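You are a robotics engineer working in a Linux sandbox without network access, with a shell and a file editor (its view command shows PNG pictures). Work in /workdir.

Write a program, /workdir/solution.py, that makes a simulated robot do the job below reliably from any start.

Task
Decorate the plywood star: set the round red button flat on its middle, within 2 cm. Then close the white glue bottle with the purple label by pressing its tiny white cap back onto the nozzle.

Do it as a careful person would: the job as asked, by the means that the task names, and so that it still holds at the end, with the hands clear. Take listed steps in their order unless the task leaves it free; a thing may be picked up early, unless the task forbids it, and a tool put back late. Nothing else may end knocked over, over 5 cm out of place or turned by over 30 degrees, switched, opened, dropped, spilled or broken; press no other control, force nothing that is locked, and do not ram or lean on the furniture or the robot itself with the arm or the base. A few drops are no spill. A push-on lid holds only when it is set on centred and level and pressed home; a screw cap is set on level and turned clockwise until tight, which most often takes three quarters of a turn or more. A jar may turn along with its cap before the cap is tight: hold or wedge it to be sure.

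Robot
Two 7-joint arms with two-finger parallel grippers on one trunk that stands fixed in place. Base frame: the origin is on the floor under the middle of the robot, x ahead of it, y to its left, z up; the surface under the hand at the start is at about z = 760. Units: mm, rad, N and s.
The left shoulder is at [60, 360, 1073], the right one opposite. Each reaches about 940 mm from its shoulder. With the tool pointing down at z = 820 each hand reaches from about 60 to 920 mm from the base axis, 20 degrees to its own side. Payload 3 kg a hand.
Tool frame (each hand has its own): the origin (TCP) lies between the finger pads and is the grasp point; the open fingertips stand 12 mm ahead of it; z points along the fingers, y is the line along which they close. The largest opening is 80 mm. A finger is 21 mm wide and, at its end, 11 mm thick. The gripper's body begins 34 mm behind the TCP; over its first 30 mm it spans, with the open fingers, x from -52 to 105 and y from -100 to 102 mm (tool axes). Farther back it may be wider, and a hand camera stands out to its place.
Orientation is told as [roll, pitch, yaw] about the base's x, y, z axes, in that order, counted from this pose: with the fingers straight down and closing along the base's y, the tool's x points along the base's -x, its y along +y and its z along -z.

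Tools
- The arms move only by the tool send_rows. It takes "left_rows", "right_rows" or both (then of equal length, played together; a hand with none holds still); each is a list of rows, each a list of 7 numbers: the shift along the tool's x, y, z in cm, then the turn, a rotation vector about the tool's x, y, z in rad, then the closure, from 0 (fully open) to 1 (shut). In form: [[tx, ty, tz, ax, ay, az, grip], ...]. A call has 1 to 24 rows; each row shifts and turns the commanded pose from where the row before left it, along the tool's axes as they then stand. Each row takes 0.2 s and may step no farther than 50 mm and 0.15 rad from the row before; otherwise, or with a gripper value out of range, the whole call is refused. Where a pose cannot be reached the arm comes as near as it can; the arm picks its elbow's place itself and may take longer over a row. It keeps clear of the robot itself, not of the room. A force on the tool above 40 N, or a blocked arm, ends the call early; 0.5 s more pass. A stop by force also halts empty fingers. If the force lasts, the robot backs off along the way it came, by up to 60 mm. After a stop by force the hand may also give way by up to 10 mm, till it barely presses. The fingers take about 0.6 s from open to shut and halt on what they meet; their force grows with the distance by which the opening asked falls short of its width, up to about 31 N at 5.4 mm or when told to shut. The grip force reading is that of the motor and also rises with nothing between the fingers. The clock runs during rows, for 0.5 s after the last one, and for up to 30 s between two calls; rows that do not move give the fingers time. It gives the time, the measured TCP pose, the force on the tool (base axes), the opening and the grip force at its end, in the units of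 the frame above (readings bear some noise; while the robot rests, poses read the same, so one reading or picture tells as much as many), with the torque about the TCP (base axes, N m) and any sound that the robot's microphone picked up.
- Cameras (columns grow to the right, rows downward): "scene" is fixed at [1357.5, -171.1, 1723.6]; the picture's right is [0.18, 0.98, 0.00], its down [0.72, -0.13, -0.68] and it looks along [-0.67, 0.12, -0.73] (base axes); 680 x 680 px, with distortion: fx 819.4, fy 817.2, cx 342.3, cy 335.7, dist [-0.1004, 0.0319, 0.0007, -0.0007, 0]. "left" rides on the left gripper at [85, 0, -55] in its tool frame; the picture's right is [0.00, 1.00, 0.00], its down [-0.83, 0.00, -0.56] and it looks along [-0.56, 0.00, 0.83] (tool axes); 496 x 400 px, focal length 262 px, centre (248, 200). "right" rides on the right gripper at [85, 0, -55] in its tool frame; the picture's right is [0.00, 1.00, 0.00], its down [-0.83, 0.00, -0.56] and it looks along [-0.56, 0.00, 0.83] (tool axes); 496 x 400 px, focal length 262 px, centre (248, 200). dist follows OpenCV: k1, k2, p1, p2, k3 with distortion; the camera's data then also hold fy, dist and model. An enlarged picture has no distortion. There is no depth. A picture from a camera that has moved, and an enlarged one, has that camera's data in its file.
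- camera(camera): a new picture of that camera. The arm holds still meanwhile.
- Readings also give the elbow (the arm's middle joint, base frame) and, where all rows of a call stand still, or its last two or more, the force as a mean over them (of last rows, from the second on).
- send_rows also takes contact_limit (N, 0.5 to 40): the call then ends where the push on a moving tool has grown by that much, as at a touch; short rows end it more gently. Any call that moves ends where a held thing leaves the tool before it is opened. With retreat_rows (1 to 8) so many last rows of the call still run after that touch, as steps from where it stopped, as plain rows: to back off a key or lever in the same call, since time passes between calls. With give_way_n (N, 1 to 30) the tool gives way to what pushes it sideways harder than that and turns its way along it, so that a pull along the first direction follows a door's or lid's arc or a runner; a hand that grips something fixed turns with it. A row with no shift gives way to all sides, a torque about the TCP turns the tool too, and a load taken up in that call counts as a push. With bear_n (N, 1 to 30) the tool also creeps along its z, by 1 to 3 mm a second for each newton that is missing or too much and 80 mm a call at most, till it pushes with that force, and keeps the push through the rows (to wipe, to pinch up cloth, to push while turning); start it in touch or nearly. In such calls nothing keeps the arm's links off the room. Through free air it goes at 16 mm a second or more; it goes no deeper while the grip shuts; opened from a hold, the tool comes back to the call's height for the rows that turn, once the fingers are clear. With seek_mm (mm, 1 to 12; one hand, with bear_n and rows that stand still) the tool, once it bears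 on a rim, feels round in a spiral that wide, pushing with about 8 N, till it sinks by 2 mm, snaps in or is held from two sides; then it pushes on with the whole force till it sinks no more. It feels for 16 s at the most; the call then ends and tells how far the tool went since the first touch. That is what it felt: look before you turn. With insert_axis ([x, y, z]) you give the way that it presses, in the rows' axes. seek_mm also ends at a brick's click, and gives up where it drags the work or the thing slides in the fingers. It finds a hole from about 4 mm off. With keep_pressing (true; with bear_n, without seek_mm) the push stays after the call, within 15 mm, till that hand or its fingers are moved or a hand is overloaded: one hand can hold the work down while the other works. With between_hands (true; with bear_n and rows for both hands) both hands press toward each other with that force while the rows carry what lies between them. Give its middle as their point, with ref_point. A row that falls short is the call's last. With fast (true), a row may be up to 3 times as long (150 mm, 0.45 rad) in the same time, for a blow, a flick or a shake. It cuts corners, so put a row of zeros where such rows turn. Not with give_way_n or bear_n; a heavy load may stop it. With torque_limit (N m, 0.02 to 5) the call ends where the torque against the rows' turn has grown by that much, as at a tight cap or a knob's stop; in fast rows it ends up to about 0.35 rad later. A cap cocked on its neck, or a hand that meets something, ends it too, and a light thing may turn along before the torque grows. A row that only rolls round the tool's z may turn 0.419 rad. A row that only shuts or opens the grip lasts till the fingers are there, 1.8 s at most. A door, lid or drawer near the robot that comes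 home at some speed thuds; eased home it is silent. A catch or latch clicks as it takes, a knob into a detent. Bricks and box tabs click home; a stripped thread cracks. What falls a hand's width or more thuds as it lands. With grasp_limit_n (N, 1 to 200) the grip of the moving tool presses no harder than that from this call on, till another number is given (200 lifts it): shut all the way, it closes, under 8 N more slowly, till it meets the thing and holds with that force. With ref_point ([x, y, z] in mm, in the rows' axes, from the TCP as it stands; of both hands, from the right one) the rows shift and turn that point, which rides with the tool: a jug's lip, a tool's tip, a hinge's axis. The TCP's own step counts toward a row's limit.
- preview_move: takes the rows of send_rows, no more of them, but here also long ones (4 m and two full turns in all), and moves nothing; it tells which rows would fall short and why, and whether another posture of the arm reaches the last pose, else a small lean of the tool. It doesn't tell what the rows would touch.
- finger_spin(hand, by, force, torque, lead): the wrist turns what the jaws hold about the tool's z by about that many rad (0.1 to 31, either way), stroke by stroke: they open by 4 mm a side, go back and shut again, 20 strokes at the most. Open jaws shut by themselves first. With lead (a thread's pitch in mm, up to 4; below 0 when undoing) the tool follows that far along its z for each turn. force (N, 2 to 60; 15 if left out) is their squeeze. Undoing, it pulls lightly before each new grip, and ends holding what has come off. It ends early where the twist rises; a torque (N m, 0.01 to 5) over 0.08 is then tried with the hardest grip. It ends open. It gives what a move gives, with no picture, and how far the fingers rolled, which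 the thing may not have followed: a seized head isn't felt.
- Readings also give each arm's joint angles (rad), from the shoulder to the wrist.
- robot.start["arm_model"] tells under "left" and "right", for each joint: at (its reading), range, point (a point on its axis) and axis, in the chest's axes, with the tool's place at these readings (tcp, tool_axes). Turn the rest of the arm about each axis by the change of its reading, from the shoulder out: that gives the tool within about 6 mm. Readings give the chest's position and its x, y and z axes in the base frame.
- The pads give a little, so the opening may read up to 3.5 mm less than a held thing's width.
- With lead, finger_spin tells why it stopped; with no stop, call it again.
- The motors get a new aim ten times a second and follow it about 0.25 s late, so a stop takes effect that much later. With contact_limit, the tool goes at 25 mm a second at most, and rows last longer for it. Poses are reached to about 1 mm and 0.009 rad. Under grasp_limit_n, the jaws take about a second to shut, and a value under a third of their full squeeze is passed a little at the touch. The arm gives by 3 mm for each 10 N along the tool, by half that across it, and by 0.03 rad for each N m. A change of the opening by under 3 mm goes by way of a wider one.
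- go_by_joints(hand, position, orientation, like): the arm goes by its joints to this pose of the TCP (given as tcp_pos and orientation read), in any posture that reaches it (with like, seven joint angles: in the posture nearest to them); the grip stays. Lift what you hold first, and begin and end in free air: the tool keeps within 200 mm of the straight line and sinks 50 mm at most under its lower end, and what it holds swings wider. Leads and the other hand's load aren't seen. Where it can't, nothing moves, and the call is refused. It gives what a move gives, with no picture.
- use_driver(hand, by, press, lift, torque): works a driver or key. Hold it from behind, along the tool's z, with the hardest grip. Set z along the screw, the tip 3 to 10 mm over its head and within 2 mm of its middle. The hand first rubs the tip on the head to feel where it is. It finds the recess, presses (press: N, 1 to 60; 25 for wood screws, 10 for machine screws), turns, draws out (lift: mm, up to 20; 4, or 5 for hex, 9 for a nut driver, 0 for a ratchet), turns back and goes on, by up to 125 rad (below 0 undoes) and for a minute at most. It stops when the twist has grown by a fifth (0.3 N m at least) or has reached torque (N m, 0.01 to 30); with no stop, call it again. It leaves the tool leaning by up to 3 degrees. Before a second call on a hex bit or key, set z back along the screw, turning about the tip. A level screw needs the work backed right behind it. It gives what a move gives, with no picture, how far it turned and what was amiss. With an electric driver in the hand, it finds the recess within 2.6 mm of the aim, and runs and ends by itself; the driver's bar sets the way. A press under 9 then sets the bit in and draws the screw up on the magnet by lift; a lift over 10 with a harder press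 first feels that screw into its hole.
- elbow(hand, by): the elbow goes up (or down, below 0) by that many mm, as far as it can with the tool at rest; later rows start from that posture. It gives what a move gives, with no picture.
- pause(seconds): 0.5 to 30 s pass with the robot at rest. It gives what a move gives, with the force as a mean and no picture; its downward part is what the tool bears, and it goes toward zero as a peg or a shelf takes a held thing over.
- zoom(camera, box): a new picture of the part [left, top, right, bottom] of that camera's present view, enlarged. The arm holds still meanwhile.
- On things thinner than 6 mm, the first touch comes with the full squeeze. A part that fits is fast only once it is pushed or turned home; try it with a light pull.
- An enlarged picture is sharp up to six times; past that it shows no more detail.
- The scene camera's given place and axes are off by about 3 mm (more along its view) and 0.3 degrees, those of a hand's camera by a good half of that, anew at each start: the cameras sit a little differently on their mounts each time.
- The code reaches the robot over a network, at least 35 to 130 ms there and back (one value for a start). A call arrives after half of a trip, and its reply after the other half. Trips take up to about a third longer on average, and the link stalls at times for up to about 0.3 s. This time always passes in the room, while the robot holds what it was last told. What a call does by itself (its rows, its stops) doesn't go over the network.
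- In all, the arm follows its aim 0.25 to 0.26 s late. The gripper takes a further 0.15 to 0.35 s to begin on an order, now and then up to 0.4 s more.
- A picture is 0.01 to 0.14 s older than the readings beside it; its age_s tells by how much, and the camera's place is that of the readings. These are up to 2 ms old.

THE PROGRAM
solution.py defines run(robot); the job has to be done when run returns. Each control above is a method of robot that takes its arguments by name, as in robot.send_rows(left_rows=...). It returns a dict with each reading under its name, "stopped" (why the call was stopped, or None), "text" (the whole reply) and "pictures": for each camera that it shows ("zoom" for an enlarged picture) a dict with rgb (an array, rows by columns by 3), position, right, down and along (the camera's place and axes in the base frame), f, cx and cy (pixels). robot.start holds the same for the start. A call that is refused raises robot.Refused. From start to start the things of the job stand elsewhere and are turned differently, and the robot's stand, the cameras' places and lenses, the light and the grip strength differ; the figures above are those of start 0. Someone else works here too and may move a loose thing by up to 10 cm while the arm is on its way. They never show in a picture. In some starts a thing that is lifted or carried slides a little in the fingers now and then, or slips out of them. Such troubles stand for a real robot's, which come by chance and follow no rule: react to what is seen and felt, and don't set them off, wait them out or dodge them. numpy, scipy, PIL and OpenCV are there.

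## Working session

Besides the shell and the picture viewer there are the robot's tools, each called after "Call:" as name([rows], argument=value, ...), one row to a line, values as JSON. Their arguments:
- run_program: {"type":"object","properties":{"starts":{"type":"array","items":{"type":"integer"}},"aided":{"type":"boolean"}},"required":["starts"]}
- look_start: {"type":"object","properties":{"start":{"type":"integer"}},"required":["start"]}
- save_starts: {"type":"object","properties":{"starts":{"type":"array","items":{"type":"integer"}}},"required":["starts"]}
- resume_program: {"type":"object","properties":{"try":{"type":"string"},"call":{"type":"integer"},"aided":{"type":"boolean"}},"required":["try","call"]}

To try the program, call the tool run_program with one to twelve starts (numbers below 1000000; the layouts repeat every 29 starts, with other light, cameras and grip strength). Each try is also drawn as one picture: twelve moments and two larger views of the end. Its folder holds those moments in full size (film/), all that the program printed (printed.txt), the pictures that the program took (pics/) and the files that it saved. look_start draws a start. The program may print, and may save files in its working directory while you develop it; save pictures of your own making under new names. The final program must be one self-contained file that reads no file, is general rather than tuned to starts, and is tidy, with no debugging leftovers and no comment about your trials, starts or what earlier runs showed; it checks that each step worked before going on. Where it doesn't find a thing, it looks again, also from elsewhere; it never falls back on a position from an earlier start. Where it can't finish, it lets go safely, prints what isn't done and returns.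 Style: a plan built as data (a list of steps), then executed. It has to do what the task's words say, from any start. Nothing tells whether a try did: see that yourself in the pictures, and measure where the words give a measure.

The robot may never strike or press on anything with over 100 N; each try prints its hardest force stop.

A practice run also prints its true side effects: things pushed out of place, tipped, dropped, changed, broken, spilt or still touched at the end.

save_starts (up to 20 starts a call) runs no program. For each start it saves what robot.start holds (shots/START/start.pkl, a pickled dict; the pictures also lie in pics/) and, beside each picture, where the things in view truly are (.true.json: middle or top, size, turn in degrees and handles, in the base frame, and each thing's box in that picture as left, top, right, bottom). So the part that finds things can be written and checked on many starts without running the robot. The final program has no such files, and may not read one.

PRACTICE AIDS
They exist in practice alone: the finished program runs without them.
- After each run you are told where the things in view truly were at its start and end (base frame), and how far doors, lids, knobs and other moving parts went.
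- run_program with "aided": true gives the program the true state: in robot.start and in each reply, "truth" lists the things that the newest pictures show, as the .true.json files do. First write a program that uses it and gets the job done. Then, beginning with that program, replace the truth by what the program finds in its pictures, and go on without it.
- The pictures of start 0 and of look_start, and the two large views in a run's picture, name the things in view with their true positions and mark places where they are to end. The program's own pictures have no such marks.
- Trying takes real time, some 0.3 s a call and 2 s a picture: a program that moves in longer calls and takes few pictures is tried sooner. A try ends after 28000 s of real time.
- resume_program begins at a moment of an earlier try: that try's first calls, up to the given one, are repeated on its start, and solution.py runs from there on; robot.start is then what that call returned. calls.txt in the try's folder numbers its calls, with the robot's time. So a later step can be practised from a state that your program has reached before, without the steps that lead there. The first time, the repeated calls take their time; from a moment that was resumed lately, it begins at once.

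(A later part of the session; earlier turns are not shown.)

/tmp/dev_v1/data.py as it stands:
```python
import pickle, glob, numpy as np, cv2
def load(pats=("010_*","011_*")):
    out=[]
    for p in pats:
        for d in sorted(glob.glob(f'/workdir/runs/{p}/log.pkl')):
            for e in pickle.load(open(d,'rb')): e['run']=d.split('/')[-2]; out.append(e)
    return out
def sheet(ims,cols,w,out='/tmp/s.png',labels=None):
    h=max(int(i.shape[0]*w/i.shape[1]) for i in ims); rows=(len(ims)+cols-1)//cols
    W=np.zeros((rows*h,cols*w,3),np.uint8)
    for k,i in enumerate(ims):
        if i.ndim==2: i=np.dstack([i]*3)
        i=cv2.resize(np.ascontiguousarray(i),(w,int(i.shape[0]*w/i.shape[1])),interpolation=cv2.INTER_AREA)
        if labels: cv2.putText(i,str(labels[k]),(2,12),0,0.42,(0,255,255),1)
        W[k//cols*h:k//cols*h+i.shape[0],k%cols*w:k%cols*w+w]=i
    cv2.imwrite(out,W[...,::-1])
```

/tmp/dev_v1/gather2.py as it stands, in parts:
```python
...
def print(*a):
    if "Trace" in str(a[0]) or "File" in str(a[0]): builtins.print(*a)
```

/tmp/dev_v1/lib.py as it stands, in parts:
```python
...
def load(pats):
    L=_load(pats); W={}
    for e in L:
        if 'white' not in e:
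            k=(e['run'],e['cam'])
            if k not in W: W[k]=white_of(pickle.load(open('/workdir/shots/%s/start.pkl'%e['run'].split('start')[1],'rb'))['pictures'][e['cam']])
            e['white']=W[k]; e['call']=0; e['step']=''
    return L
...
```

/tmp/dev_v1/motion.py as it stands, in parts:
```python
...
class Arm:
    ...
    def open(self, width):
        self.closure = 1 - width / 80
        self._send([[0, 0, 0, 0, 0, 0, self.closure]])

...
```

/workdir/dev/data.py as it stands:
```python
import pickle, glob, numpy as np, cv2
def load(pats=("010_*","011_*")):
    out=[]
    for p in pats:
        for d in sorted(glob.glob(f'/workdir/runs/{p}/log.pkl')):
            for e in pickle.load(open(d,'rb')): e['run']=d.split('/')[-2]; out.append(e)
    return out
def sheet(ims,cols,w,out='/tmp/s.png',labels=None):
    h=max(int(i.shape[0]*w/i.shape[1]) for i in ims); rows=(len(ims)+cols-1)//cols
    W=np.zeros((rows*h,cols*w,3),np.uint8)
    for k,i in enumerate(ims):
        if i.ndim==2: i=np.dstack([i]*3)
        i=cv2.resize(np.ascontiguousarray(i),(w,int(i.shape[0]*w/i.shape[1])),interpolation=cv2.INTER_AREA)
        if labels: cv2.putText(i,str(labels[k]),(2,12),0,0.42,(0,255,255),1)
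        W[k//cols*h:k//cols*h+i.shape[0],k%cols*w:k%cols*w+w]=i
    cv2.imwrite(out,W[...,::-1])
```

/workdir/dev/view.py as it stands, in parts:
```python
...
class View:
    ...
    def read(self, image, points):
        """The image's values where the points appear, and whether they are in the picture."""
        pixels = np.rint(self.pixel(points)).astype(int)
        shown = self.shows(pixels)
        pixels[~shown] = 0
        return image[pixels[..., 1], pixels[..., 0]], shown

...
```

```bash
cd /workdir; sed -n 330,640p dev/job.py
```

```text
        caps = find_caps(self.left.camera.close_up(place, 25), place, 18, 0.25, self.level_at(place))
        return caps[0] if caps and caps[0].score > 0.45 else None

    def find_the_cap(self):
        arm = self.left
        centre = at_height(self.cap.place if self.cap else self.bottle, TABLE_Z)
        arm.open(80)
        views, refuted = self.scan(arm, (centre + self.bottle) / 2), []
        for view, middle in self.cap_sights(centre):
            views.append(view)
            for guess in find_caps(view, middle, 150)[:3]:
                if guess.score < 0.5 or any(spread(guess.place, place) < 6 for place in refuted):
                    continue
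                towards_bottle = azimuth(self.bottle - guess.place)
                yaws = arm.yaws(guess.place, 0, 10)
                hidden = spread(guess.place, self.bottle) < 70
                yaw = max(yaws, key=lambda y: heading(y) @ heading(towards_bottle if hidden else arm.yaw))
                self.look_down(arm, guess.place, SAFE_Z, yaw)
                self.cap = self.see_cap(guess.place)
                if self.cap:
                    if self.cap.axis @ at_height(self.cap.place - self.bottle, 0) < 0:
                        self.cap.axis = -self.cap.axis
                    self.ground = Ground(views[:5], (self.cap.place + self.bottle) / 2, 280)
                    return
                refuted.append(guess.place)
        raise Setback("the cap is nowhere to be seen")

    def choose_cap_grasp(self):
        """Across the lying cap with its closed end to the camera; failing that, any hold good enough to move it."""
        arm, cap = self.left, self.cap
        standing = abs(cap.axis[2]) > 0.5
        if not standing and not any(spread(where, cap.place) < 15 for where, _, _ in self.snags[-2:-1]):
            yaws = arm.yaws(cap.place, azimuth(-cap.axis), 360)
            grasp = self.choose_grasp(arm, cap.place, yaws, (0,), with_bottle=False)
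            if grasp:
                grasp.for_capping = True
                return grasp
        for every in (15,) if standing else (90, 15):
            yaws = arm.yaws(cap.place, azimuth(cap.axis), every)
            for with_bottle in (True, False):
                leans = TIPPING_LEANS if standing else (0, 15, -15, -27, -38)
                grasp = self.choose_grasp(arm, cap.place, yaws, leans, CAP_OPENING, self.ground, with_bottle)
                if grasp:
                    return grasp
        raise Setback("the hand cannot get at the cap")

    def hover_over_cap(self):
        """Look at the cap from just above, in the chosen grasp; tells whether its open end faces the camera."""
        arm, grasp, before = self.left, self.grasp, self.cap
        arm.open(CAP_OPENING)
        self.travel(arm, grasp.tcp + 36 * UP, grasp.yaw, grasp.lean)
        view = arm.camera.close_up(before.place, 22)
        caps = find_caps(view, before.place, 15, 0.25, self.level_at(before.place))
        if not caps or caps[0].score < 0.4 or abs(caps[0].axis @ before.axis) < 0.9:
            raise Setback("the cap does not lie as it did")
        self.cap = Match(caps[0].place, caps[0].axis * np.sign(caps[0].axis @ before.axis), caps[0].score)
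        return grasp.for_capping and shows_bore(view, self.cap)

    def pick_cap(self):
        if self.hover_over_cap():
            self.cap.axis = -self.cap.axis
            self.make_room()
            if self.hover_over_cap():
                raise Setback("both ends of the cap look open")
        yaw = self.grasp.yaw
        if self.grasp.for_capping:
            yaw += (azimuth(-self.cap.axis) - yaw + 180) % 360 - 180
        self.pinch(self.left, self.cap.place, yaw, CAP_WIDTHS, "cap")

    def lay_cap_down(self):
        """Put a cap that is held unfit for capping on its side on bare ground."""
        arm = self.left
        lean = sum(TIPPING_LEANS) - self.grasp.lean if abs(self.cap.axis[2]) > 0.5 else 0.0
        here = at_height(arm.aim, TABLE_Z + 1)
        spots = level_grid(here, 160, 16.0, here[2]).reshape(-1, 3)
        costs = spread(spots, here) / 100 + 20 * self.ground.clutter(spots[:, None] + 1.2 * BOTTLE_FOOT).mean(axis=1)
        for spot in spots[np.argsort(costs)]:
            yaws = [yaw for yaw in arm.yaws(spot, 0, 15) if 45 < abs(yaw - self.grasp.yaw) < 100]
            place = arm.reaches(spot, 0, 0, spare=40) and self.choose_grasp(arm, spot, yaws, (lean,))
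            if place:
                self.travel(arm, place.tcp + 30 * UP, place.yaw, place.lean, lowest=LOW_Z)
                self.cap.place = spot
                arm.feel_down(place.tcp[2])
                arm.open(CAP_OPENING)
                return
        raise Setback("there is no free place to lay the cap")

    def watch_bottle(self):
        """Point the right camera at the nozzle, following the bottle if it has been moved."""
        self.right.open(80)
        for _ in range(3):
            self.right.move(watching_place(self.bottle), SIDE_YAW, WATCH_LEAN)
            match = find_bottle(self.right.camera.picture())
            if not match or not self.suits_capping(match.place) and spread(match.place, self.bottle) > 15:
                break
            moved, self.bottle = spread(match.place, self.bottle), match.place
            if moved < 15:
                return
        raise Setback("the bottle is not where it was")

    def carry_cap(self):
        """Turn the hand sideways, so that the cap's mouth points down, and bring it over the nozzle."""
        arm = self.left
        if not self.grasp.for_capping:
            raise Setback("the cap has to be laid down and taken again")
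        arm.grip(25)
        self.rise(arm, TURN_Z)
        for yaw, lean in SIDE_TURN:
            arm.expect_width(*CAP_WIDTHS, "cap")
            self.cap.place = arm.position
            arm.move(at_height(self.bottle + 60 * heading(SIDE_YAW), TURN_Z), yaw, lean)
        self.watch_bottle()
        arm.move(at_height(capping_place(self.bottle), TURN_Z))
        if arm.move(capping_place(self.bottle), step=5, touch=4):
            raise Setback("the hand came down on the bottle")
        arm.expect_width(*CAP_WIDTHS, "cap")

    def measure_cap(self, cameras):
        """The held cap and the bottle's foot, from pictures made to agree on where the nozzle is."""
        arm, views, foot = self.left, [], None
        for camera in cameras:
            view = camera.close_up(self.bottle + (BOTTLE_HEIGHT + 7) * UP, 30 if camera.arm is self.right else 20)
            spans = [8 * heading(SIDE_YAW + 90), 8 * heading(SIDE_YAW)]
            nozzle = match_shape([view], NOZZLE, self.bottle, spans, 0.6)
            if nozzle.score < 0.25:
                raise Setback("the nozzle is not under the cap")
            foot = nozzle.place if foot is None else foot
            view.eye += foot - nozzle.place
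            views.append(view)
        up, across, forward = arm.axes.T
        spans = [10 * up, 6 * across] + [11 * forward] * (len(views) > 1)
        cap = match_shape(views, CAP, arm.position + 5 * forward, spans, 1.0, up, across, 45)
        if cap.score < 0.3:
            raise Setback("the cap is not seen in the fingers")
        return cap, foot

    def aim_cap(self):
        """Make the cap upright and centre its mouth over the nozzle. Gives the TCP at which the two would meet."""
        arm = self.left
        cap, foot = self.measure_cap([self.right.camera])
        sideways = heading(SIDE_YAW + 90)
        arm.settle(arm.position + sideways * ((foot - cap.place) @ sideways))
        for _ in range(5):
            cap, foot = self.measure_cap([self.left.camera, self.right.camera])
            tilt = math.degrees(math.asin(cap.axis @ heading(SIDE_YAW)))
            lean = float(np.clip(arm.lean + tilt, -96, -55))
            if abs(arm.lean + tilt - lean) > 14:
                raise Setback("the cap sits askew in the fingers")
            if abs(lean - arm.lean) > 7:
                arm.move(arm.aim + 3 * UP, lean=lean)
                continue
            miss = foot + BOTTLE_HEIGHT * UP - (cap.place - CAP_LENGTH / 2 * cap.axis)
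            if spread(miss, 0) < 2.0:
                return arm.position + miss
            arm.settle(arm.position + miss + 16 * UP)
        raise Setback("the cap does not come to rest over the nozzle")

    def push_down(self, lowest, forces):
        """Press in short rows, harder each time, till the cap is heard to snap."""
        arm = self.left
        for force in forces:
            if self.snapped or arm.aim[2] < lowest + 0.5:
                return
            arm.move(at_height(arm.aim, lowest), step=0.5, touch=force)
            self.snapped = "snap" in (arm.reply.get("heard") or "")

    def press_cap(self):
        arm, self.snapped = self.left, False
        for _ in range(4):
            meeting = self.aim_cap()
            arm.settle(meeting + 2.5 * UP)
            if not arm.move(arm.aim - 7 * UP, step=0.6, touch=2):
                break
            arm.move(arm.aim + 16 * UP, step=4)
        else:
            raise Setback("the cap keeps landing on its rim")
        try:
            lowest = max(meeting[2] - 17, self.bottle[2] + COLLAR_HEIGHT + FINGER_WIDTH / 2 + 1)
            self.push_down(lowest, (10, 14, 18, 24))
        finally:
            arm.open(30)
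            arm.move(arm.aim + 45 * heading(SIDE_YAW), step=10)

    def cap_height(self, view):
        """How far the cap on the nozzle stands above its home; None if no cap is seen there."""
        across, along = unit(np.cross(view.axes[2], UP)), unit(at_height(view.axes[2], 0))
        neck = match_shape([view], NECK, self.bottle, [8 * across, 8 * along], 0.6)
        cap = match_shape([view], CAP, neck.place + (CAP_HOME + 2) * UP, [1.5 * across, 5 * UP], 0.5)
        return cap.place[2] - neck.place[2] - CAP_HOME if min(neck.score, cap.score) > 0.35 else None

    def confirm_cap(self):
        """See that the cap is home; one that only sits on the nozzle is pressed with the side of the shut fingers."""
        arm = self.left
        for attempt in range(4):
            height = self.cap_height(self.right.camera.close_up(self.bottle + 110 * UP, 30))
            if height is None:
                raise Setback("the cap is not on the nozzle")
            if height < (1.5 if self.snapped else 0.7) and (self.snapped or attempt):
                self.capped = True
                return
            self.snapped = False
            top = self.bottle + (CAP_HOME + height + CAP_LENGTH / 2 + FINGER_WIDTH / 2) * UP
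            arm.grip(25)
            arm.move(at_height(arm.aim, top[2] + 8), *SIDE_TURN[-1])
            arm.move(top + 8 * UP + 2 * heading(SIDE_YAW), step=10)
            self.push_down(top[2] - height - 8, (10, 16, 24))
            arm.move(arm.aim + 8 * UP, step=4)
            arm.move(arm.aim + 45 * heading(SIDE_YAW), step=15)
        raise Setback("the cap does not go home")

    # ------------------------------------------------------------ the end

    def look_over(self):
        self.look_down(self.left, self.bottle - 60 * heading(self.left.bearing(self.bottle)), SAFE_Z)
        if self.cap_height(self.left.camera.close_up(self.bottle + 110 * UP, 30)) is None:
            self.capped = False
            raise Setback("the cap is not on the bottle")
        self.look_down(self.left, self.star, SAFE_Z)
        self.check_button(self.left.camera.close_up(self.star, 70))
        self.retire(self.left)

    def let_go(self):
        """Set down whatever is held and take both hands clear."""
        for arm in (self.right, self.left):
            try:
                if arm.holds:
                    self.travel(arm, at_height(arm.aim, SAFE_Z), arm.yaw if arm.lean > -45 else SIDE_TURN[0][0], 0)
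                    arm.feel_down(TABLE_Z + FINGER_LENGTH)
                    arm.open(arm.width + 14)
                self.retire(arm)
            except Setback as trouble:
                print(f"The {arm.name} hand could not be cleared: {trouble}")


# ---------------------------------------------------------------- the plan


@dataclass(frozen=True)
class Step:
    name: str
    action: Callable
    back_to: str
    skip: Callable = lambda job: False
    tries: int = 6


def has_button(job):
    return job.right.holds


def is_capped(job):
    return job.capped


PLAN = [
    Step("find the star", Job.find_the_star, "find the star", tries=2),
    Step("find the button", Job.find_the_button, "find the button", has_button, tries=2),
    Step("pick up the button", Job.pick_button, "find the button", has_button, tries=10),
    Step("set the button on the star", Job.set_button, "find the star"),
    Step("find the bottle", Job.find_the_bottle, "find the bottle", tries=2),
    Step("lay down a badly held cap", Job.lay_cap_down, "find the bottle", lambda job: not job.left.holds),
    Step("find the cap", Job.find_the_cap, "find the bottle", is_capped, tries=2),
    Step("make room beside the cap", Job.make_room, "find the bottle", is_capped),
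    Step("pick up the cap", Job.pick_cap, "find the bottle", is_capped, tries=10),
    Step("bring the cap over the nozzle", Job.carry_cap, "find the bottle", is_capped, tries=10),
    Step("press the cap on", Job.press_cap, "find the bottle", is_capped),
    Step("make sure that the cap is home", Job.confirm_cap, "find the bottle", is_capped),
    Step("put the bottle back", Job.return_bottle, "find the bottle"),
    Step("look the work over", Job.look_over, "find the star", tries=3),
]


def run(robot):
    job, setbacks, index = Job(robot), Counter(), 0
    names = [step.name for step in PLAN]
    while index < len(PLAN):
        step = PLAN[index]
        try:
            if not step.skip(job):
                step.action(job)
            index += 1
        except (Setback, robot.Refused) as trouble:
            print(f"Could not {step.name}: {trouble}.")
            setbacks[step.name] += 1
            if setbacks[step.name] >= step.tries:
                job.let_go()
                print("Not done: " + "; ".join(names[index:]) + ".")
                return
            index = names.index(step.back_to)
    print("The button lies on the star and the glue bottle is closed.")
```

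```bash
cd /workdir; ls runs; cat runs/012_start4/notes.txt | head -120; cat runs/012_start4/printed.txt; cat dev/lib.py dev/capdata.py dev/evalcap.py dev/gather2.py
```

```text
003_start0
004_start0
005_start0
006_start0
007_start0
008_start1
008_start2
008_start3
009_start1
010_start4
010_start5
011_start0
011_start10
011_start18
011_start25
011_start27
011_start6
011_start8
011_start9
012_start4
012_start9
013_start11
013_start12
013_start13
013_start14
014_start4
find the star [call 0, t=0.0]
find the button [call 7, t=7.6]
pick up the button [call 13, t=14.3]
    see_button [ 649.9 -143.5  763. ] true [ 653. -143.  762.] 19.76 0.00
    see_button [ 648.8 -144.2  763. ] true [ 653. -143.  762.] 20.00 0.00
    feel_down -1.00 20.00 0.00 [0.0, 0.4, 0.8]
    grip 20.80
set the button on the star [call 26, t=36.8]
  SETBACK the button is not in the fingers
find the star [call 28, t=39.2]
  SETBACK stopped in row 3 (right hand): the held thing left the tool; the commanded pose is now the measured one
find the star [call 29, t=40.3]
find the button [call 32, t=43.6]
pick up the button [call 34, t=45.5]
    see_button [695.9 -34.  763. ] true [697. -35. 767.] 27.10 0.00
    see_button [696.4 -33.8 763. ] true [697. -35. 767.] 90.00 0.00
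    feel_down 4.10 90.00 0.00 [0.0, -0.6, 0.5]
    grip 21.00
set the button on the star [call 46, t=65.1]
  SETBACK stopped in row 1 (right hand): the held thing left the tool; the commanded pose is now the measured one
find the star [call 50, t=68.0]
find the button [call 53, t=72.8]
pick up the button [call 57, t=77.1]
    see_button [678.  -35.9 763. ] true [679. -36. 767.] 27.08 0.00
    see_button [678.6 -37.6 763. ] true [679. -36. 767.] -60.00 0.00
    feel_down 4.10 -60.00 0.00 [0.8, 0.0, 0.2]
    grip 20.80
set the button on the star [call 70, t=99.9]
    feel_down 0.10 -60.00 0.00 [-0.3, -0.1, 0.9]
find the bottle [call 80, t=111.8]
find the cap [call 84, t=120.1]
    see_cap [742.1 136.2 766.2] (array([741.6, 135.9, 766.2]), array([0.9, 0.3, 0. ]), 0.69) true [742. 136. 766.]
make room beside the cap [call 96, t=137.4]
    choose_cap_grasp [741.6 135.9 773. ] -161.25 0 True
    see_bottle [718.  128.2 762. ] true [719. 129. 823.]
    grip 22.60
    feel_down -0.70 -163.30 0.00 [-0.7, -0.4, 0.4]
  SETBACK the bottle is not where it was
find the bottle [call 108, t=155.9]
find the cap [call 111, t=162.1]
    see_cap [741.6 135.9 766.2] (array([741.4, 135.9, 766.2]), array([0.9, 0.3, 0. ]), 0.71) true [742. 136. 766.]
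make room beside the cap [call 123, t=177.2]
    choose_cap_grasp [741.4 135.9 773. ] -161.25 0 True
    see_bottle [678.8 114.9 762. ] true [680. 116. 823.]
    grip 20.60
    feel_down -0.50 -180.00 0.00 [-0.6, 0.6, 1.3]
    see_bottle [632.7 115.1 762. ] true [634. 115. 823.]
pick up the cap [call 135, t=196.8]
    hover_over_cap False [742.1 136.2 766.2] 0.67 true [742. 136. 766.]
    feel_down 1.30 -161.25 0.00 [-0.5, -0.5, 0.4]
    grip 8.10
bring the cap over the nozzle [call 147, t=218.2]
    grip 8.00
heard thud
  SETBACK stopped in row 8 (left hand): the held thing left the tool; the commanded pose is now the measured one
find the bottle [call 149, t=222.0]
find the cap [call 154, t=230.2]
    see_cap [731.6 131.7 767.3] (array([731.4, 131.7, 767.3]), array([0., 0., 1.]), 0.83) true [732. 132. 767.]
make room beside the cap [call 166, t=245.8]
    choose_cap_grasp [727.4 131.7 775.3] -180.00 15.00 False
pick up the cap [call 166, t=245.8]
    hover_over_cap False [731.9 131.4 767.3] 0.86 true [732. 132. 767.]
    feel_down 0.89 -180.00 15.00 [0.0, -0.1, -0.1]
    grip 8.20
bring the cap over the nozzle [call 177, t=265.8]
  SETBACK the cap has to be laid down and taken again
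find the bottle [call 177, t=265.8]
lay down a badly held cap [call 182, t=276.2]
    feel_down 0.98 -90.00 -38.00 [0.2, -0.8, -0.1]
find the cap [call 187, t=286.6]
    see_cap [613.5 412.5 766.2] (array([613.2, 412.8, 766.2]), array([ 0.1, -1. ,  0. ]), 0.69) true [614. 413. 767.]
make room beside the cap [call 199, t=306.1]
    choose_cap_grasp [613.2 412.8 773. ] -86.25 0 True
pick up the cap [call 199, t=306.1]
    hover_over_cap True [614.  413.5 766.2] 0.73 true [614. 413. 767.]
    choose_cap_grasp [614.  413.5 773. ] 93.75 0 True
    hover_over_cap False [613.5 413.5 766.2] 0.76 true [614. 413. 767.]
    feel_down 3.20 93.75 0.00 [-0.1, 0.0, 1.2]
    grip 8.70
bring the cap over the nozzle [call 218, t=346.6]
    grip 8.20
heard thud
  SETBACK stopped in row 4 (left hand): the held thing left the tool; the commanded pose is now the measured one
find the bottle [call 222, t=353.8]
find the cap [call 227, t=360.7]
    see_cap [509.8 205.  766.2] None true [639. 235. 767.]
    see_cap [758.8  94.  766.2] None true [639. 235. 767.]
    see_cap [755.8  81.5 766.2] None true [639. 235. 767.]
    see_cap [755.3 230.5 766.2] None true [639. 235. 767.]
    see_cap [648.3 234.  766.2] (array([639.6, 234.8, 766.2]), array([0.3, 0.9, 0. ]), 0.58) true [639. 235. 767.]
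make room beside the cap [call 251, t=393.2]
    choose_cap_grasp [639.5 234.8 773. ] -108.75 0 True
pick up the cap [call 251, t=393.2]
    hover_over_cap True [639.8 234.8 766.2] 0.74 true [639. 235. 767.]
    choose_cap_grasp [639.8 234.8 773. ] 71.25 0 True
    see_bottle [633.5 113.  762. ] true [634. 115. 823.]
    grip 20.60
    feel_down 0.80 -111.80 0.00 [0.4, 0.2, -0.4]
  SETBACK the bottle is not where it was
find the bottle [call 269, t=424.5]
find the cap [call 274, t=431.8]
    see_cap [510.8 305.8 766.2] None true [639. 235. 767.]
    see_cap [756.3 243.2 766.2] None true [639. 235. 767.]
    see_cap [633.8 355.3 767.3] (array([630.6, 354.5, 767.3]), array([0., 0., 1.]), 0.52) true [639. 235. 767.]
make room beside the cap [call 300, t=466.6]
    choose_cap_grasp [634.4 353.5 775.3] -15.00 15.00 False
pick up the cap [call 300, t=466.6]
  SETBACK the cap does not lie as it did
find the bottle [call 304, t=478.7]
find the cap [call 309, t=486.4]
    see_cap [640.  235.5 766.2] (array([638.8, 234.5, 766.2]), array([0.3, 0.9, 0. ]), 0.7) true [639. 235. 767.]
make room beside the cap [call 321, t=503.6]
    choose_cap_grasp [638.8 234.5 773. ] -108.75 0 True
pick up the cap [call 321, t=503.6]
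    hover_over_cap True [639.8 234.8 766.2] 0.71 true [639. 235. 767.]
    choose_cap_grasp [639.8 234.8 773. ] 71.25 0 True
    hover_over_cap False [639.  235.  766.2] 0.69 true [639. 235. 767.]
    feel_down 1.90 71.25 0.00 [-0.2, 0.5, 1.6]
    grip 8.60
bring the cap over the nozzle [call 340, t=543.8]
Could not set the button on the star: the button is not in the fingers.
Could not find the star: stopped in row 3 (right hand): the held thing left the tool; the commanded pose is now the measured one.
Could not set the button on the star: stopped in row 1 (right hand): the held thing left the tool; the commanded pose is now the measured one.
Could not make room beside the cap: the bottle is not where it was.
Could not bring the cap over the nozzle: stopped in row 8 (left hand): the held thing left the tool; the commanded pose is now the measured one.
Could not bring the cap over the nozzle: the cap has to be laid down and taken again.
Could not bring the cap over the nozzle: stopped in row 4 (left hand): the held thing left the tool; the commanded pose is now the measured one.
Could not pick up the cap: the bottle is not where it was.
Could not pick up the cap: the cap does not lie as it did.
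Could not make sure that the cap is home: the cap is not on the nozzle.
Could not find the bottle: the right arm fell short.
Could not pick up the cap: the cap does not lie as it did.
Could not find the cap: the cap is nowhere to be seen.
Could not pick up the cap: the cap does not lie as it did.
Could not pick up the cap: the cap does not lie as it did.
Could not pick up the cap: the cap does not lie as it did.
Could not pick up the cap: the cap does not lie as it did.
Could not pick up the cap: the cap does not lie as it did.
Could not pick up the cap: the cap does not lie as it did.
Could not find the cap: the left arm fell short.
Not done: find the cap; make room beside the cap; pick up the cap; bring the cap over the nozzle; press the cap on; make sure that the cap is home; put the bottle back; look the work over.
import sys; sys.path.insert(0,'/workdir/dev')
from data import *
import time
exec(''.join(open(f'/workdir/dev/{n}.py').read() for n in ('head','view','find') if __import__('os').path.exists(f'/workdir/dev/{n}.py')))
def draw(im,view,shape,m,col=(0,255,0)):
    p,_=shape.outline(m.place,m.axis,view.eye)
    for u in view.pixel(p): cv2.circle(im,(int(round(u[0]*4)),int(round(u[1]*4))),4,col,-1,cv2.LINE_AA,2)
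def tp(e,n): return np.array(e['truth'][n]['centre'],float)
X,Y=np.eye(3)[:2]
_load=load
def load(pats):
    L=_load(pats); W={}
    for e in L:
        if 'white' not in e:
            k=(e['run'],e['cam'])
            if k not in W: W[k]=white_of(pickle.load(open('/workdir/shots/%s/start.pkl'%e['run'].split('start')[1],'rb'))['pictures'][e['cam']])
            e['white']=W[k]; e['call']=0; e['step']=''
    return L
def V(e): return View(e['pic'],e['white'],e['cam']!='scene')
exec(open('/workdir/dev/lib.py').read())
def cap_entries(tags,pats=("012_*","013_*")):
    out=[]
    for e in load(pats):
        if e['tag'] not in tags or 'glue cap' not in e['truth']: continue
        if e['run']=='013_start12' and e['call']>265: 
            if e['call']>330: continue
            e['gone']=True
        c=tp(e,'glue cap')
        if c[2]>800: e['gone']=True
        out.append(e)
    return out
def crop(e,c,half=16,n=96):
    v=V(e); u=v.pixel(c); r=half*v.pixels_per_mm(c)
    M=np.float32([[2*r/n,0,u[0]-r],[0,2*r/n,u[1]-r]])
    return np.uint8(cv2.warpAffine(v.rgb,M,(n,n),flags=cv2.INTER_CUBIC|cv2.WARP_INVERSE_MAP).clip(0,255))
exec(open('/workdir/dev/capdata.py').read())
L=pickle.load(open('/tmp/near.pkl','rb')) if len(sys.argv)<2 else cap_entries(('near','see_cap','hover_over_cap'),sys.argv[1:])
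rng=np.random.default_rng(0); bore=[]; S=[]
for e in L:
    v=V(e); c=tp(e,'glue cap'); mid=v.on_level(v.size/2,766); t=e['truth']['glue cap']
    there=not e.get('gone') and spread(c,mid)<18
    if there and spread(c,mid)>8: mid=c+10*X
    ax=heading(t['yaw']+90) if t['tilt']>45 else UP
    hover=e['tag']=='hover_over_cap'
    if hover and ax@(v.eye-c)<0: ax=-ax
    m=find_cap(v,c+[*rng.uniform(-1.5,1.5,2),0] if hover and there else mid,TABLE_Z,Match(c,ax,1) if hover else None)
    k=(e['run'],e['call'],e['tag'])
    if not there:
        if m: print('FALSE',k,round(m.score,2),m.axis.round(1))
        continue
    if not m: print('MISS',k); continue
    ang=np.degrees(np.arccos(min(1,abs(m.axis@ax)))); S.append(m.score)
    if spread(m.place,c)>3.3 or ang>10: print('OFF',k,round(m.score,2),round(spread(m.place,c),1),round(ang))
    if hover and ax[2]==0 and unit(at_height(v.eye-c,0))@ax>0.8:
        ring=agreement(v, CAP_MOUTH, m.place, m.axis, lattice([0.4 * AHEAD, 0.4 * LEFT], 0.2), 0.2).max()
        bore.append((ring,e,c))
print(np.percentile(S,[0,5,25,50]).round(2))
bore.sort(key=lambda b:b[0])
sheet([crop(e,c,10) for _,e,c in bore],14,120,labels=['%.2f'%b[0] for b in bore])


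# ======== data gathering on dropped caps
import random
random.seed(int(time.time()))
PLAN = [Step(s.name, s.action, "find the bottle" if "button" not in s.name and "star" not in s.name else s.back_to, s.skip, 40) for s in PLAN if "button" not in s.name and "star" not in s.name and "look the" not in s.name and "back" not in s.name]
DROPS = {"n": 0}
def scene_ref(job):
    job.retire(job.left); job.retire(job.right)
    job.scene.picture()
    return job.scene.close_up(STATE["mid"], 200)
def wide(job, middle, turn):
    arm = job.left
    job.look_down(arm, middle - 30 * heading(arm.bearing(middle) + turn), LOOK_Z, arm.bearing(middle) + turn)
    return arm.camera.close_up(middle, 125)
def near(job, place, yaw):
    job.look_down(job.left, place, SAFE_Z, yaw)
    return job.left.camera.close_up(place + [random.uniform(-4, 4), random.uniform(-4, 4), 0], 25)
def find_hook(job, act):
    if DROPS["n"] == 0:
        STATE["mid"] = at_height(job.bottle + [-30, 10, 0], TABLE_Z)
        scene_ref(job)
        return act(job)
    job.left.open(80)
    scene_ref(job)
    c = tp("glue cap")
    mid = at_height(c + [random.uniform(-60, 60), random.uniform(-60, 60), 0], TABLE_Z)
    views = [wide(job, mid, -150), wide(job, mid, 0)]
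    c = tp("glue cap"); t = TRUTH["glue cap"]; say("   truth", t)
    yaws = job.left.yaws(c, 0, 10)
    y0 = random.choice(yaws)
    near(job, c, y0)
    near(job, c, min(yaws, key=lambda y: abs(abs(y - y0) - 100)))
    job.cap = Match(c, UP if t["tilt"] < 45 or t["tilt"] > 135 else heading(t["yaw"] + 90), 1.0)
    job.ground = Ground(views, c, 280)
def drop_hook(job, act):
    if DROPS["n"] >= 7: raise SystemExit
    DROPS["n"] += 1
    arm = job.left
    m = at_height(tp("cutting mat") - [550, 250, 0], 0)
    spots = [(600, 150, 800), (800, 60, 800), (830, 200, 800), (640, 330, 800), (690, 260, 800), (560, 160, 800), (700, 130, 950), (680, 170, 950), (650, 180, 950), (720, 60, 950)]
    while True:
        s = np.array(random.choice(spots), float) + m + [random.uniform(-20, 20), random.uniform(-20, 20), 0]
        yaws = [y for y in arm.yaws(s, 0, 10) if job.room(s, y, 0) > 15 and arm.reaches(s, y, 0, 10)]
        if yaws: break
    job.travel(arm, s, random.choice(yaws), 0)
    arm.open(30)
    job.cap.place = s
    raise Setback("dropped on purpose")
HOOKS.update({"find the cap": find_hook, "bring the cap over the nozzle": drop_hook})
def run(robot):
    try: real_run(Spy(robot))
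    except SystemExit: pass
    except Exception: print(traceback.format_exc()[-700:])
    finally:
        pickle.dump(LOG, open("log.pkl", "wb")); open("notes.txt", "w").write("\n".join(NOTES) + "\n")
import builtins
def print(*a):
    if "Trace" in str(a[0]) or "File" in str(a[0]): builtins.print(*a)
```

View /workdir/start0/pics/000_scene.png

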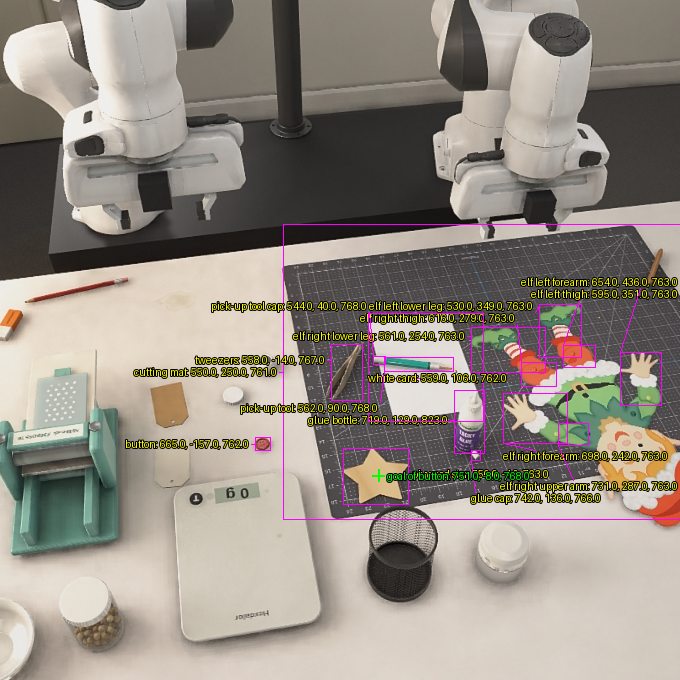

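```bash
cd /workdir; sed -n 120,150p runs/012_start4/notes.txt; echo; cat runs/012_start9/notes.txt; head -20 runs/012_start9/calls.txt; sed -n 340,375p runs/012_start4/calls.txt | cut -c1-250
```

```text
bring the cap over the nozzle [call 340, t=543.8]
    grip 8.10
press the cap on [call 350, t=562.5]
    measure_cap rel [ -4.2   2.2 141.8] true [ -3.   1. 144.] tilt -0.39 score 0.53 intool [-1.6  1.1  5. ]
    settle [-0.5 -0.3  1.4]
    measure_cap rel [ -1.2   1.1 143.8] true [ -1.   1. 145.] tilt -0.39 score 0.62 intool [-0.9  0.3  7.6]
    settle [-0.1 -0.2 -0.6]
heard snap
    push_down True [619.6  76.5 880. ] 873.26
make sure that the cap is home [call 367, t=586.3]
    cap_height None true [611.  67. 880.]
  SETBACK the cap is not on the nozzle
find the bottle [call 368, t=586.3]
  SETBACK the right arm fell short
find the bottle [call 369, t=590.3]
find the cap [call 378, t=603.3]
    see_cap [755.4  69.3 766.2] None true [611.  67. 880.]
    see_cap [755.4  82.3 766.2] None true [611.  67. 880.]
    see_cap [729.9 205.8 766.2] None true [611.  67. 880.]
    see_cap [696.4  17.3 766.2] None true [611.  67. 880.]
    see_cap [632.9 353.8 767.3] (array([630.4, 355.3, 767.3]), array([0., 0., 1.]), 0.48) true [611.  67. 880.]
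make room beside the cap [call 408, t=643.3]
    choose_cap_grasp [634.2 354.3 775.3] -15.00 15.00 False
pick up the cap [call 408, t=643.3]
  SETBACK the cap does not lie as it did
find the bottle [call 412, t=653.1]
find the cap [call 417, t=660.9]
    see_cap [546.4 432.8 766.2] None true [611.  67. 880.]
    see_cap [685.4 209.8 766.2] None true [611.  67. 880.]
    see_cap [542.4 479.3 766.2] None true [611.  67. 880.]
    see_cap [567.9 220.8 766.2] None true [611.  67. 880.]

find the star [call 0, t=0.0]
find the button [call 7, t=8.3]
pick up the button [call 13, t=15.4]
    see_button [ 738.3 -206.8  763. ] true [ 739. -206.  762.] 13.51 0.00
    see_button [ 737.1 -206.3  763. ] true [ 739. -206.  762.] 10.00 0.00
    feel_down -0.80 10.00 0.00 [-1.5, 0.6, 0.0]
    grip 20.80
set the button on the star [call 26, t=39.3]
    feel_down 0.00 10.00 0.00 [-0.7, 0.9, 0.7]
find the bottle [call 36, t=54.8]
find the cap [call 40, t=63.0]
    see_cap [790.1 134.2 767.3] (array([790.3, 134.5, 766.2]), array([0.9, 0.3, 0. ]), 0.75) true [792. 136. 766.]
make room beside the cap [call 52, t=80.1]
    choose_cap_grasp [790.3 134.5 773. ] -161.25 0 True
    see_bottle [767.1 127.  762. ] true [769. 129. 823.]
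    grip 20.90
    feel_down -1.80 -174.29 0.00 [0.2, -0.4, 0.9]
    see_bottle [690.1 120.1 762. ] true [693. 122. 823.]
pick up the cap [call 64, t=99.7]
    hover_over_cap False [791.6 134.5 766.2] 0.73 true [792. 136. 766.]
    feel_down 1.20 -161.25 0.00 [-0.1, -0.3, 0.8]
    grip 8.60
bring the cap over the nozzle [call 76, t=121.9]
    grip 8.50
press the cap on [call 87, t=145.9]
    measure_cap rel [  0.6   3.2 144.1] true [  1.   1. 146.] tilt -4.08 score 0.50 intool [-0.7 -1.4  5. ]
    settle [0.6 0.6 0.2]
    measure_cap rel [  0.2   0.7 145.3] true [  0.   1. 146.] tilt -0.33 score 0.59 intool [0.3 1.8 9.2]
    settle [-0.3  0.1 -0.4]
heard snap
    push_down True [691.6 128.7 878.4] 872.50
make sure that the cap is home [call 103, t=170.1]
    cap_height -0.75 true [692. 123. 880.]
put the bottle back [call 104, t=170.1]
    see_bottle [694.  124.7 762. ] true [692. 123. 823.]
    grip 20.50
    feel_down -0.90 2.21 0.00 [0.5, 1.0, -0.5]
    see_bottle [768.  126.9 762. ] true [766. 126. 823.]
look the work over [call 121, t=203.4]
    cap_height -1.50 true [766. 126. 880.]
1 4.6 s send_rows
2 6.0 s send_rows
3 6.1 s camera
4 7.1 s send_rows
5 7.2 s camera
6 8.3 s send_rows
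7 8.4 s camera
8 12.9 s send_rows
9 13.0 s camera
10 14.1 s send_rows
11 14.2 s camera
12 15.4 s send_rows
13 15.6 s camera
14 19.5 s send_rows
15 21.1 s send_rows
16 21.2 s zoom
17 22.3 s send_rows
18 27.1 s send_rows
19 27.2 s zoom
20 28.2 s send_rows
340 543.8 s send_rows
341 545.0 s send_rows
342 547.2 s send_rows
343 548.9 s send_rows
344 550.7 s send_rows
345 553.6 s send_rows
346 555.1 s send_rows
347 558.9 s send_rows
348 559.0 s camera
349 560.2 s send_rows
350 562.5 s send_rows
351 562.5 s zoom
352 563.6 s send_rows
353 564.4 s send_rows
354 565.1 s send_rows
355 565.8 s send_rows
356 566.6 s send_rows
357 566.6 s zoom
358 566.8 s zoom
359 570.3 s send_rows
360 571.0 s send_rows
361 571.9 s send_rows
362 572.7 s send_rows
363 575.6 s send_rows
364 579.7 s send_rows
365 583.6 s send_rows
366 584.7 s send_rows
367 586.3 s send_rows
368 586.3 s zoom
369 590.3 s send_rows
370 591.0 s send_rows
371 592.4 s send_rows
372 595.3 s send_rows
373 597.0 s send_rows
374 598.2 s send_rows
375 600.6 s send_rows
```

```bash
cd /workdir; python3 - <<'E'
exec(open('dev/lib.py').read())
L=load(['012_start4'])
for e in L:
    if 345<e['call']<380:
        t=e['truth']; b=t['glue bottle']; c=t['glue cap']
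        print(e['call'],e['tag'],e['cam'],b['centre'],b['yaw'],b['tilt'],'|',c['centre'],c['yaw'],c['tilt'],'|',e['pose']['left'][0],e['pose']['left'][2])
E
ls runs/012_start4 runs/012_start4/film
```

```text
348 watch_bottle right [620.0, 71.0, 823.0] 58.0 0 | [605.0, 123.0, 949.0] -164.0 0 | [604.7 128.2 948.9] 8.1
351 measure_cap right [620.0, 71.0, 823.0] 58.0 0 | [617.0, 72.0, 906.0] -164.0 0 | [615.   76.9 905.4] 8.1
357 measure_cap left [620.0, 71.0, 823.0] 58.0 0 | [619.0, 72.0, 907.0] -164.0 0 | [617.9  77.5 906.8] 8.1
358 measure_cap right [620.0, 71.0, 823.0] 58.0 0 | [619.0, 72.0, 907.0] -164.0 0 | [617.9  77.5 906.8] 8.1
368 confirm_cap right [611.0, 67.0, 823.0] 58.0 0 | [611.0, 67.0, 880.0] -164.0 0 | [607.7 120.1 879.4] 30.2
376 sights left [611.0, 67.0, 823.0] 58.0 0 | [611.0, 67.0, 880.0] -164.0 0 | [ 580.4   87.7 1000. ] 30.2
378 sights scene [611.0, 67.0, 823.0] 58.0 0 | [611.0, 67.0, 880.0] -164.0 0 | [ 447.7  378.5 1059. ] 30.2
runs/012_start4:
calls.txt
film
film.png
log.pkl
notes.txt
pics
printed.txt
solution.py

runs/012_start4/film:
00_0s.png
01_48s.png
02_96s.png
03_162s.png
04_257s.png
05_384s.png
06_486s.png
07_603s.png
08_733s.png
09_844s.png
10_958s.png
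11_1068s.png
```

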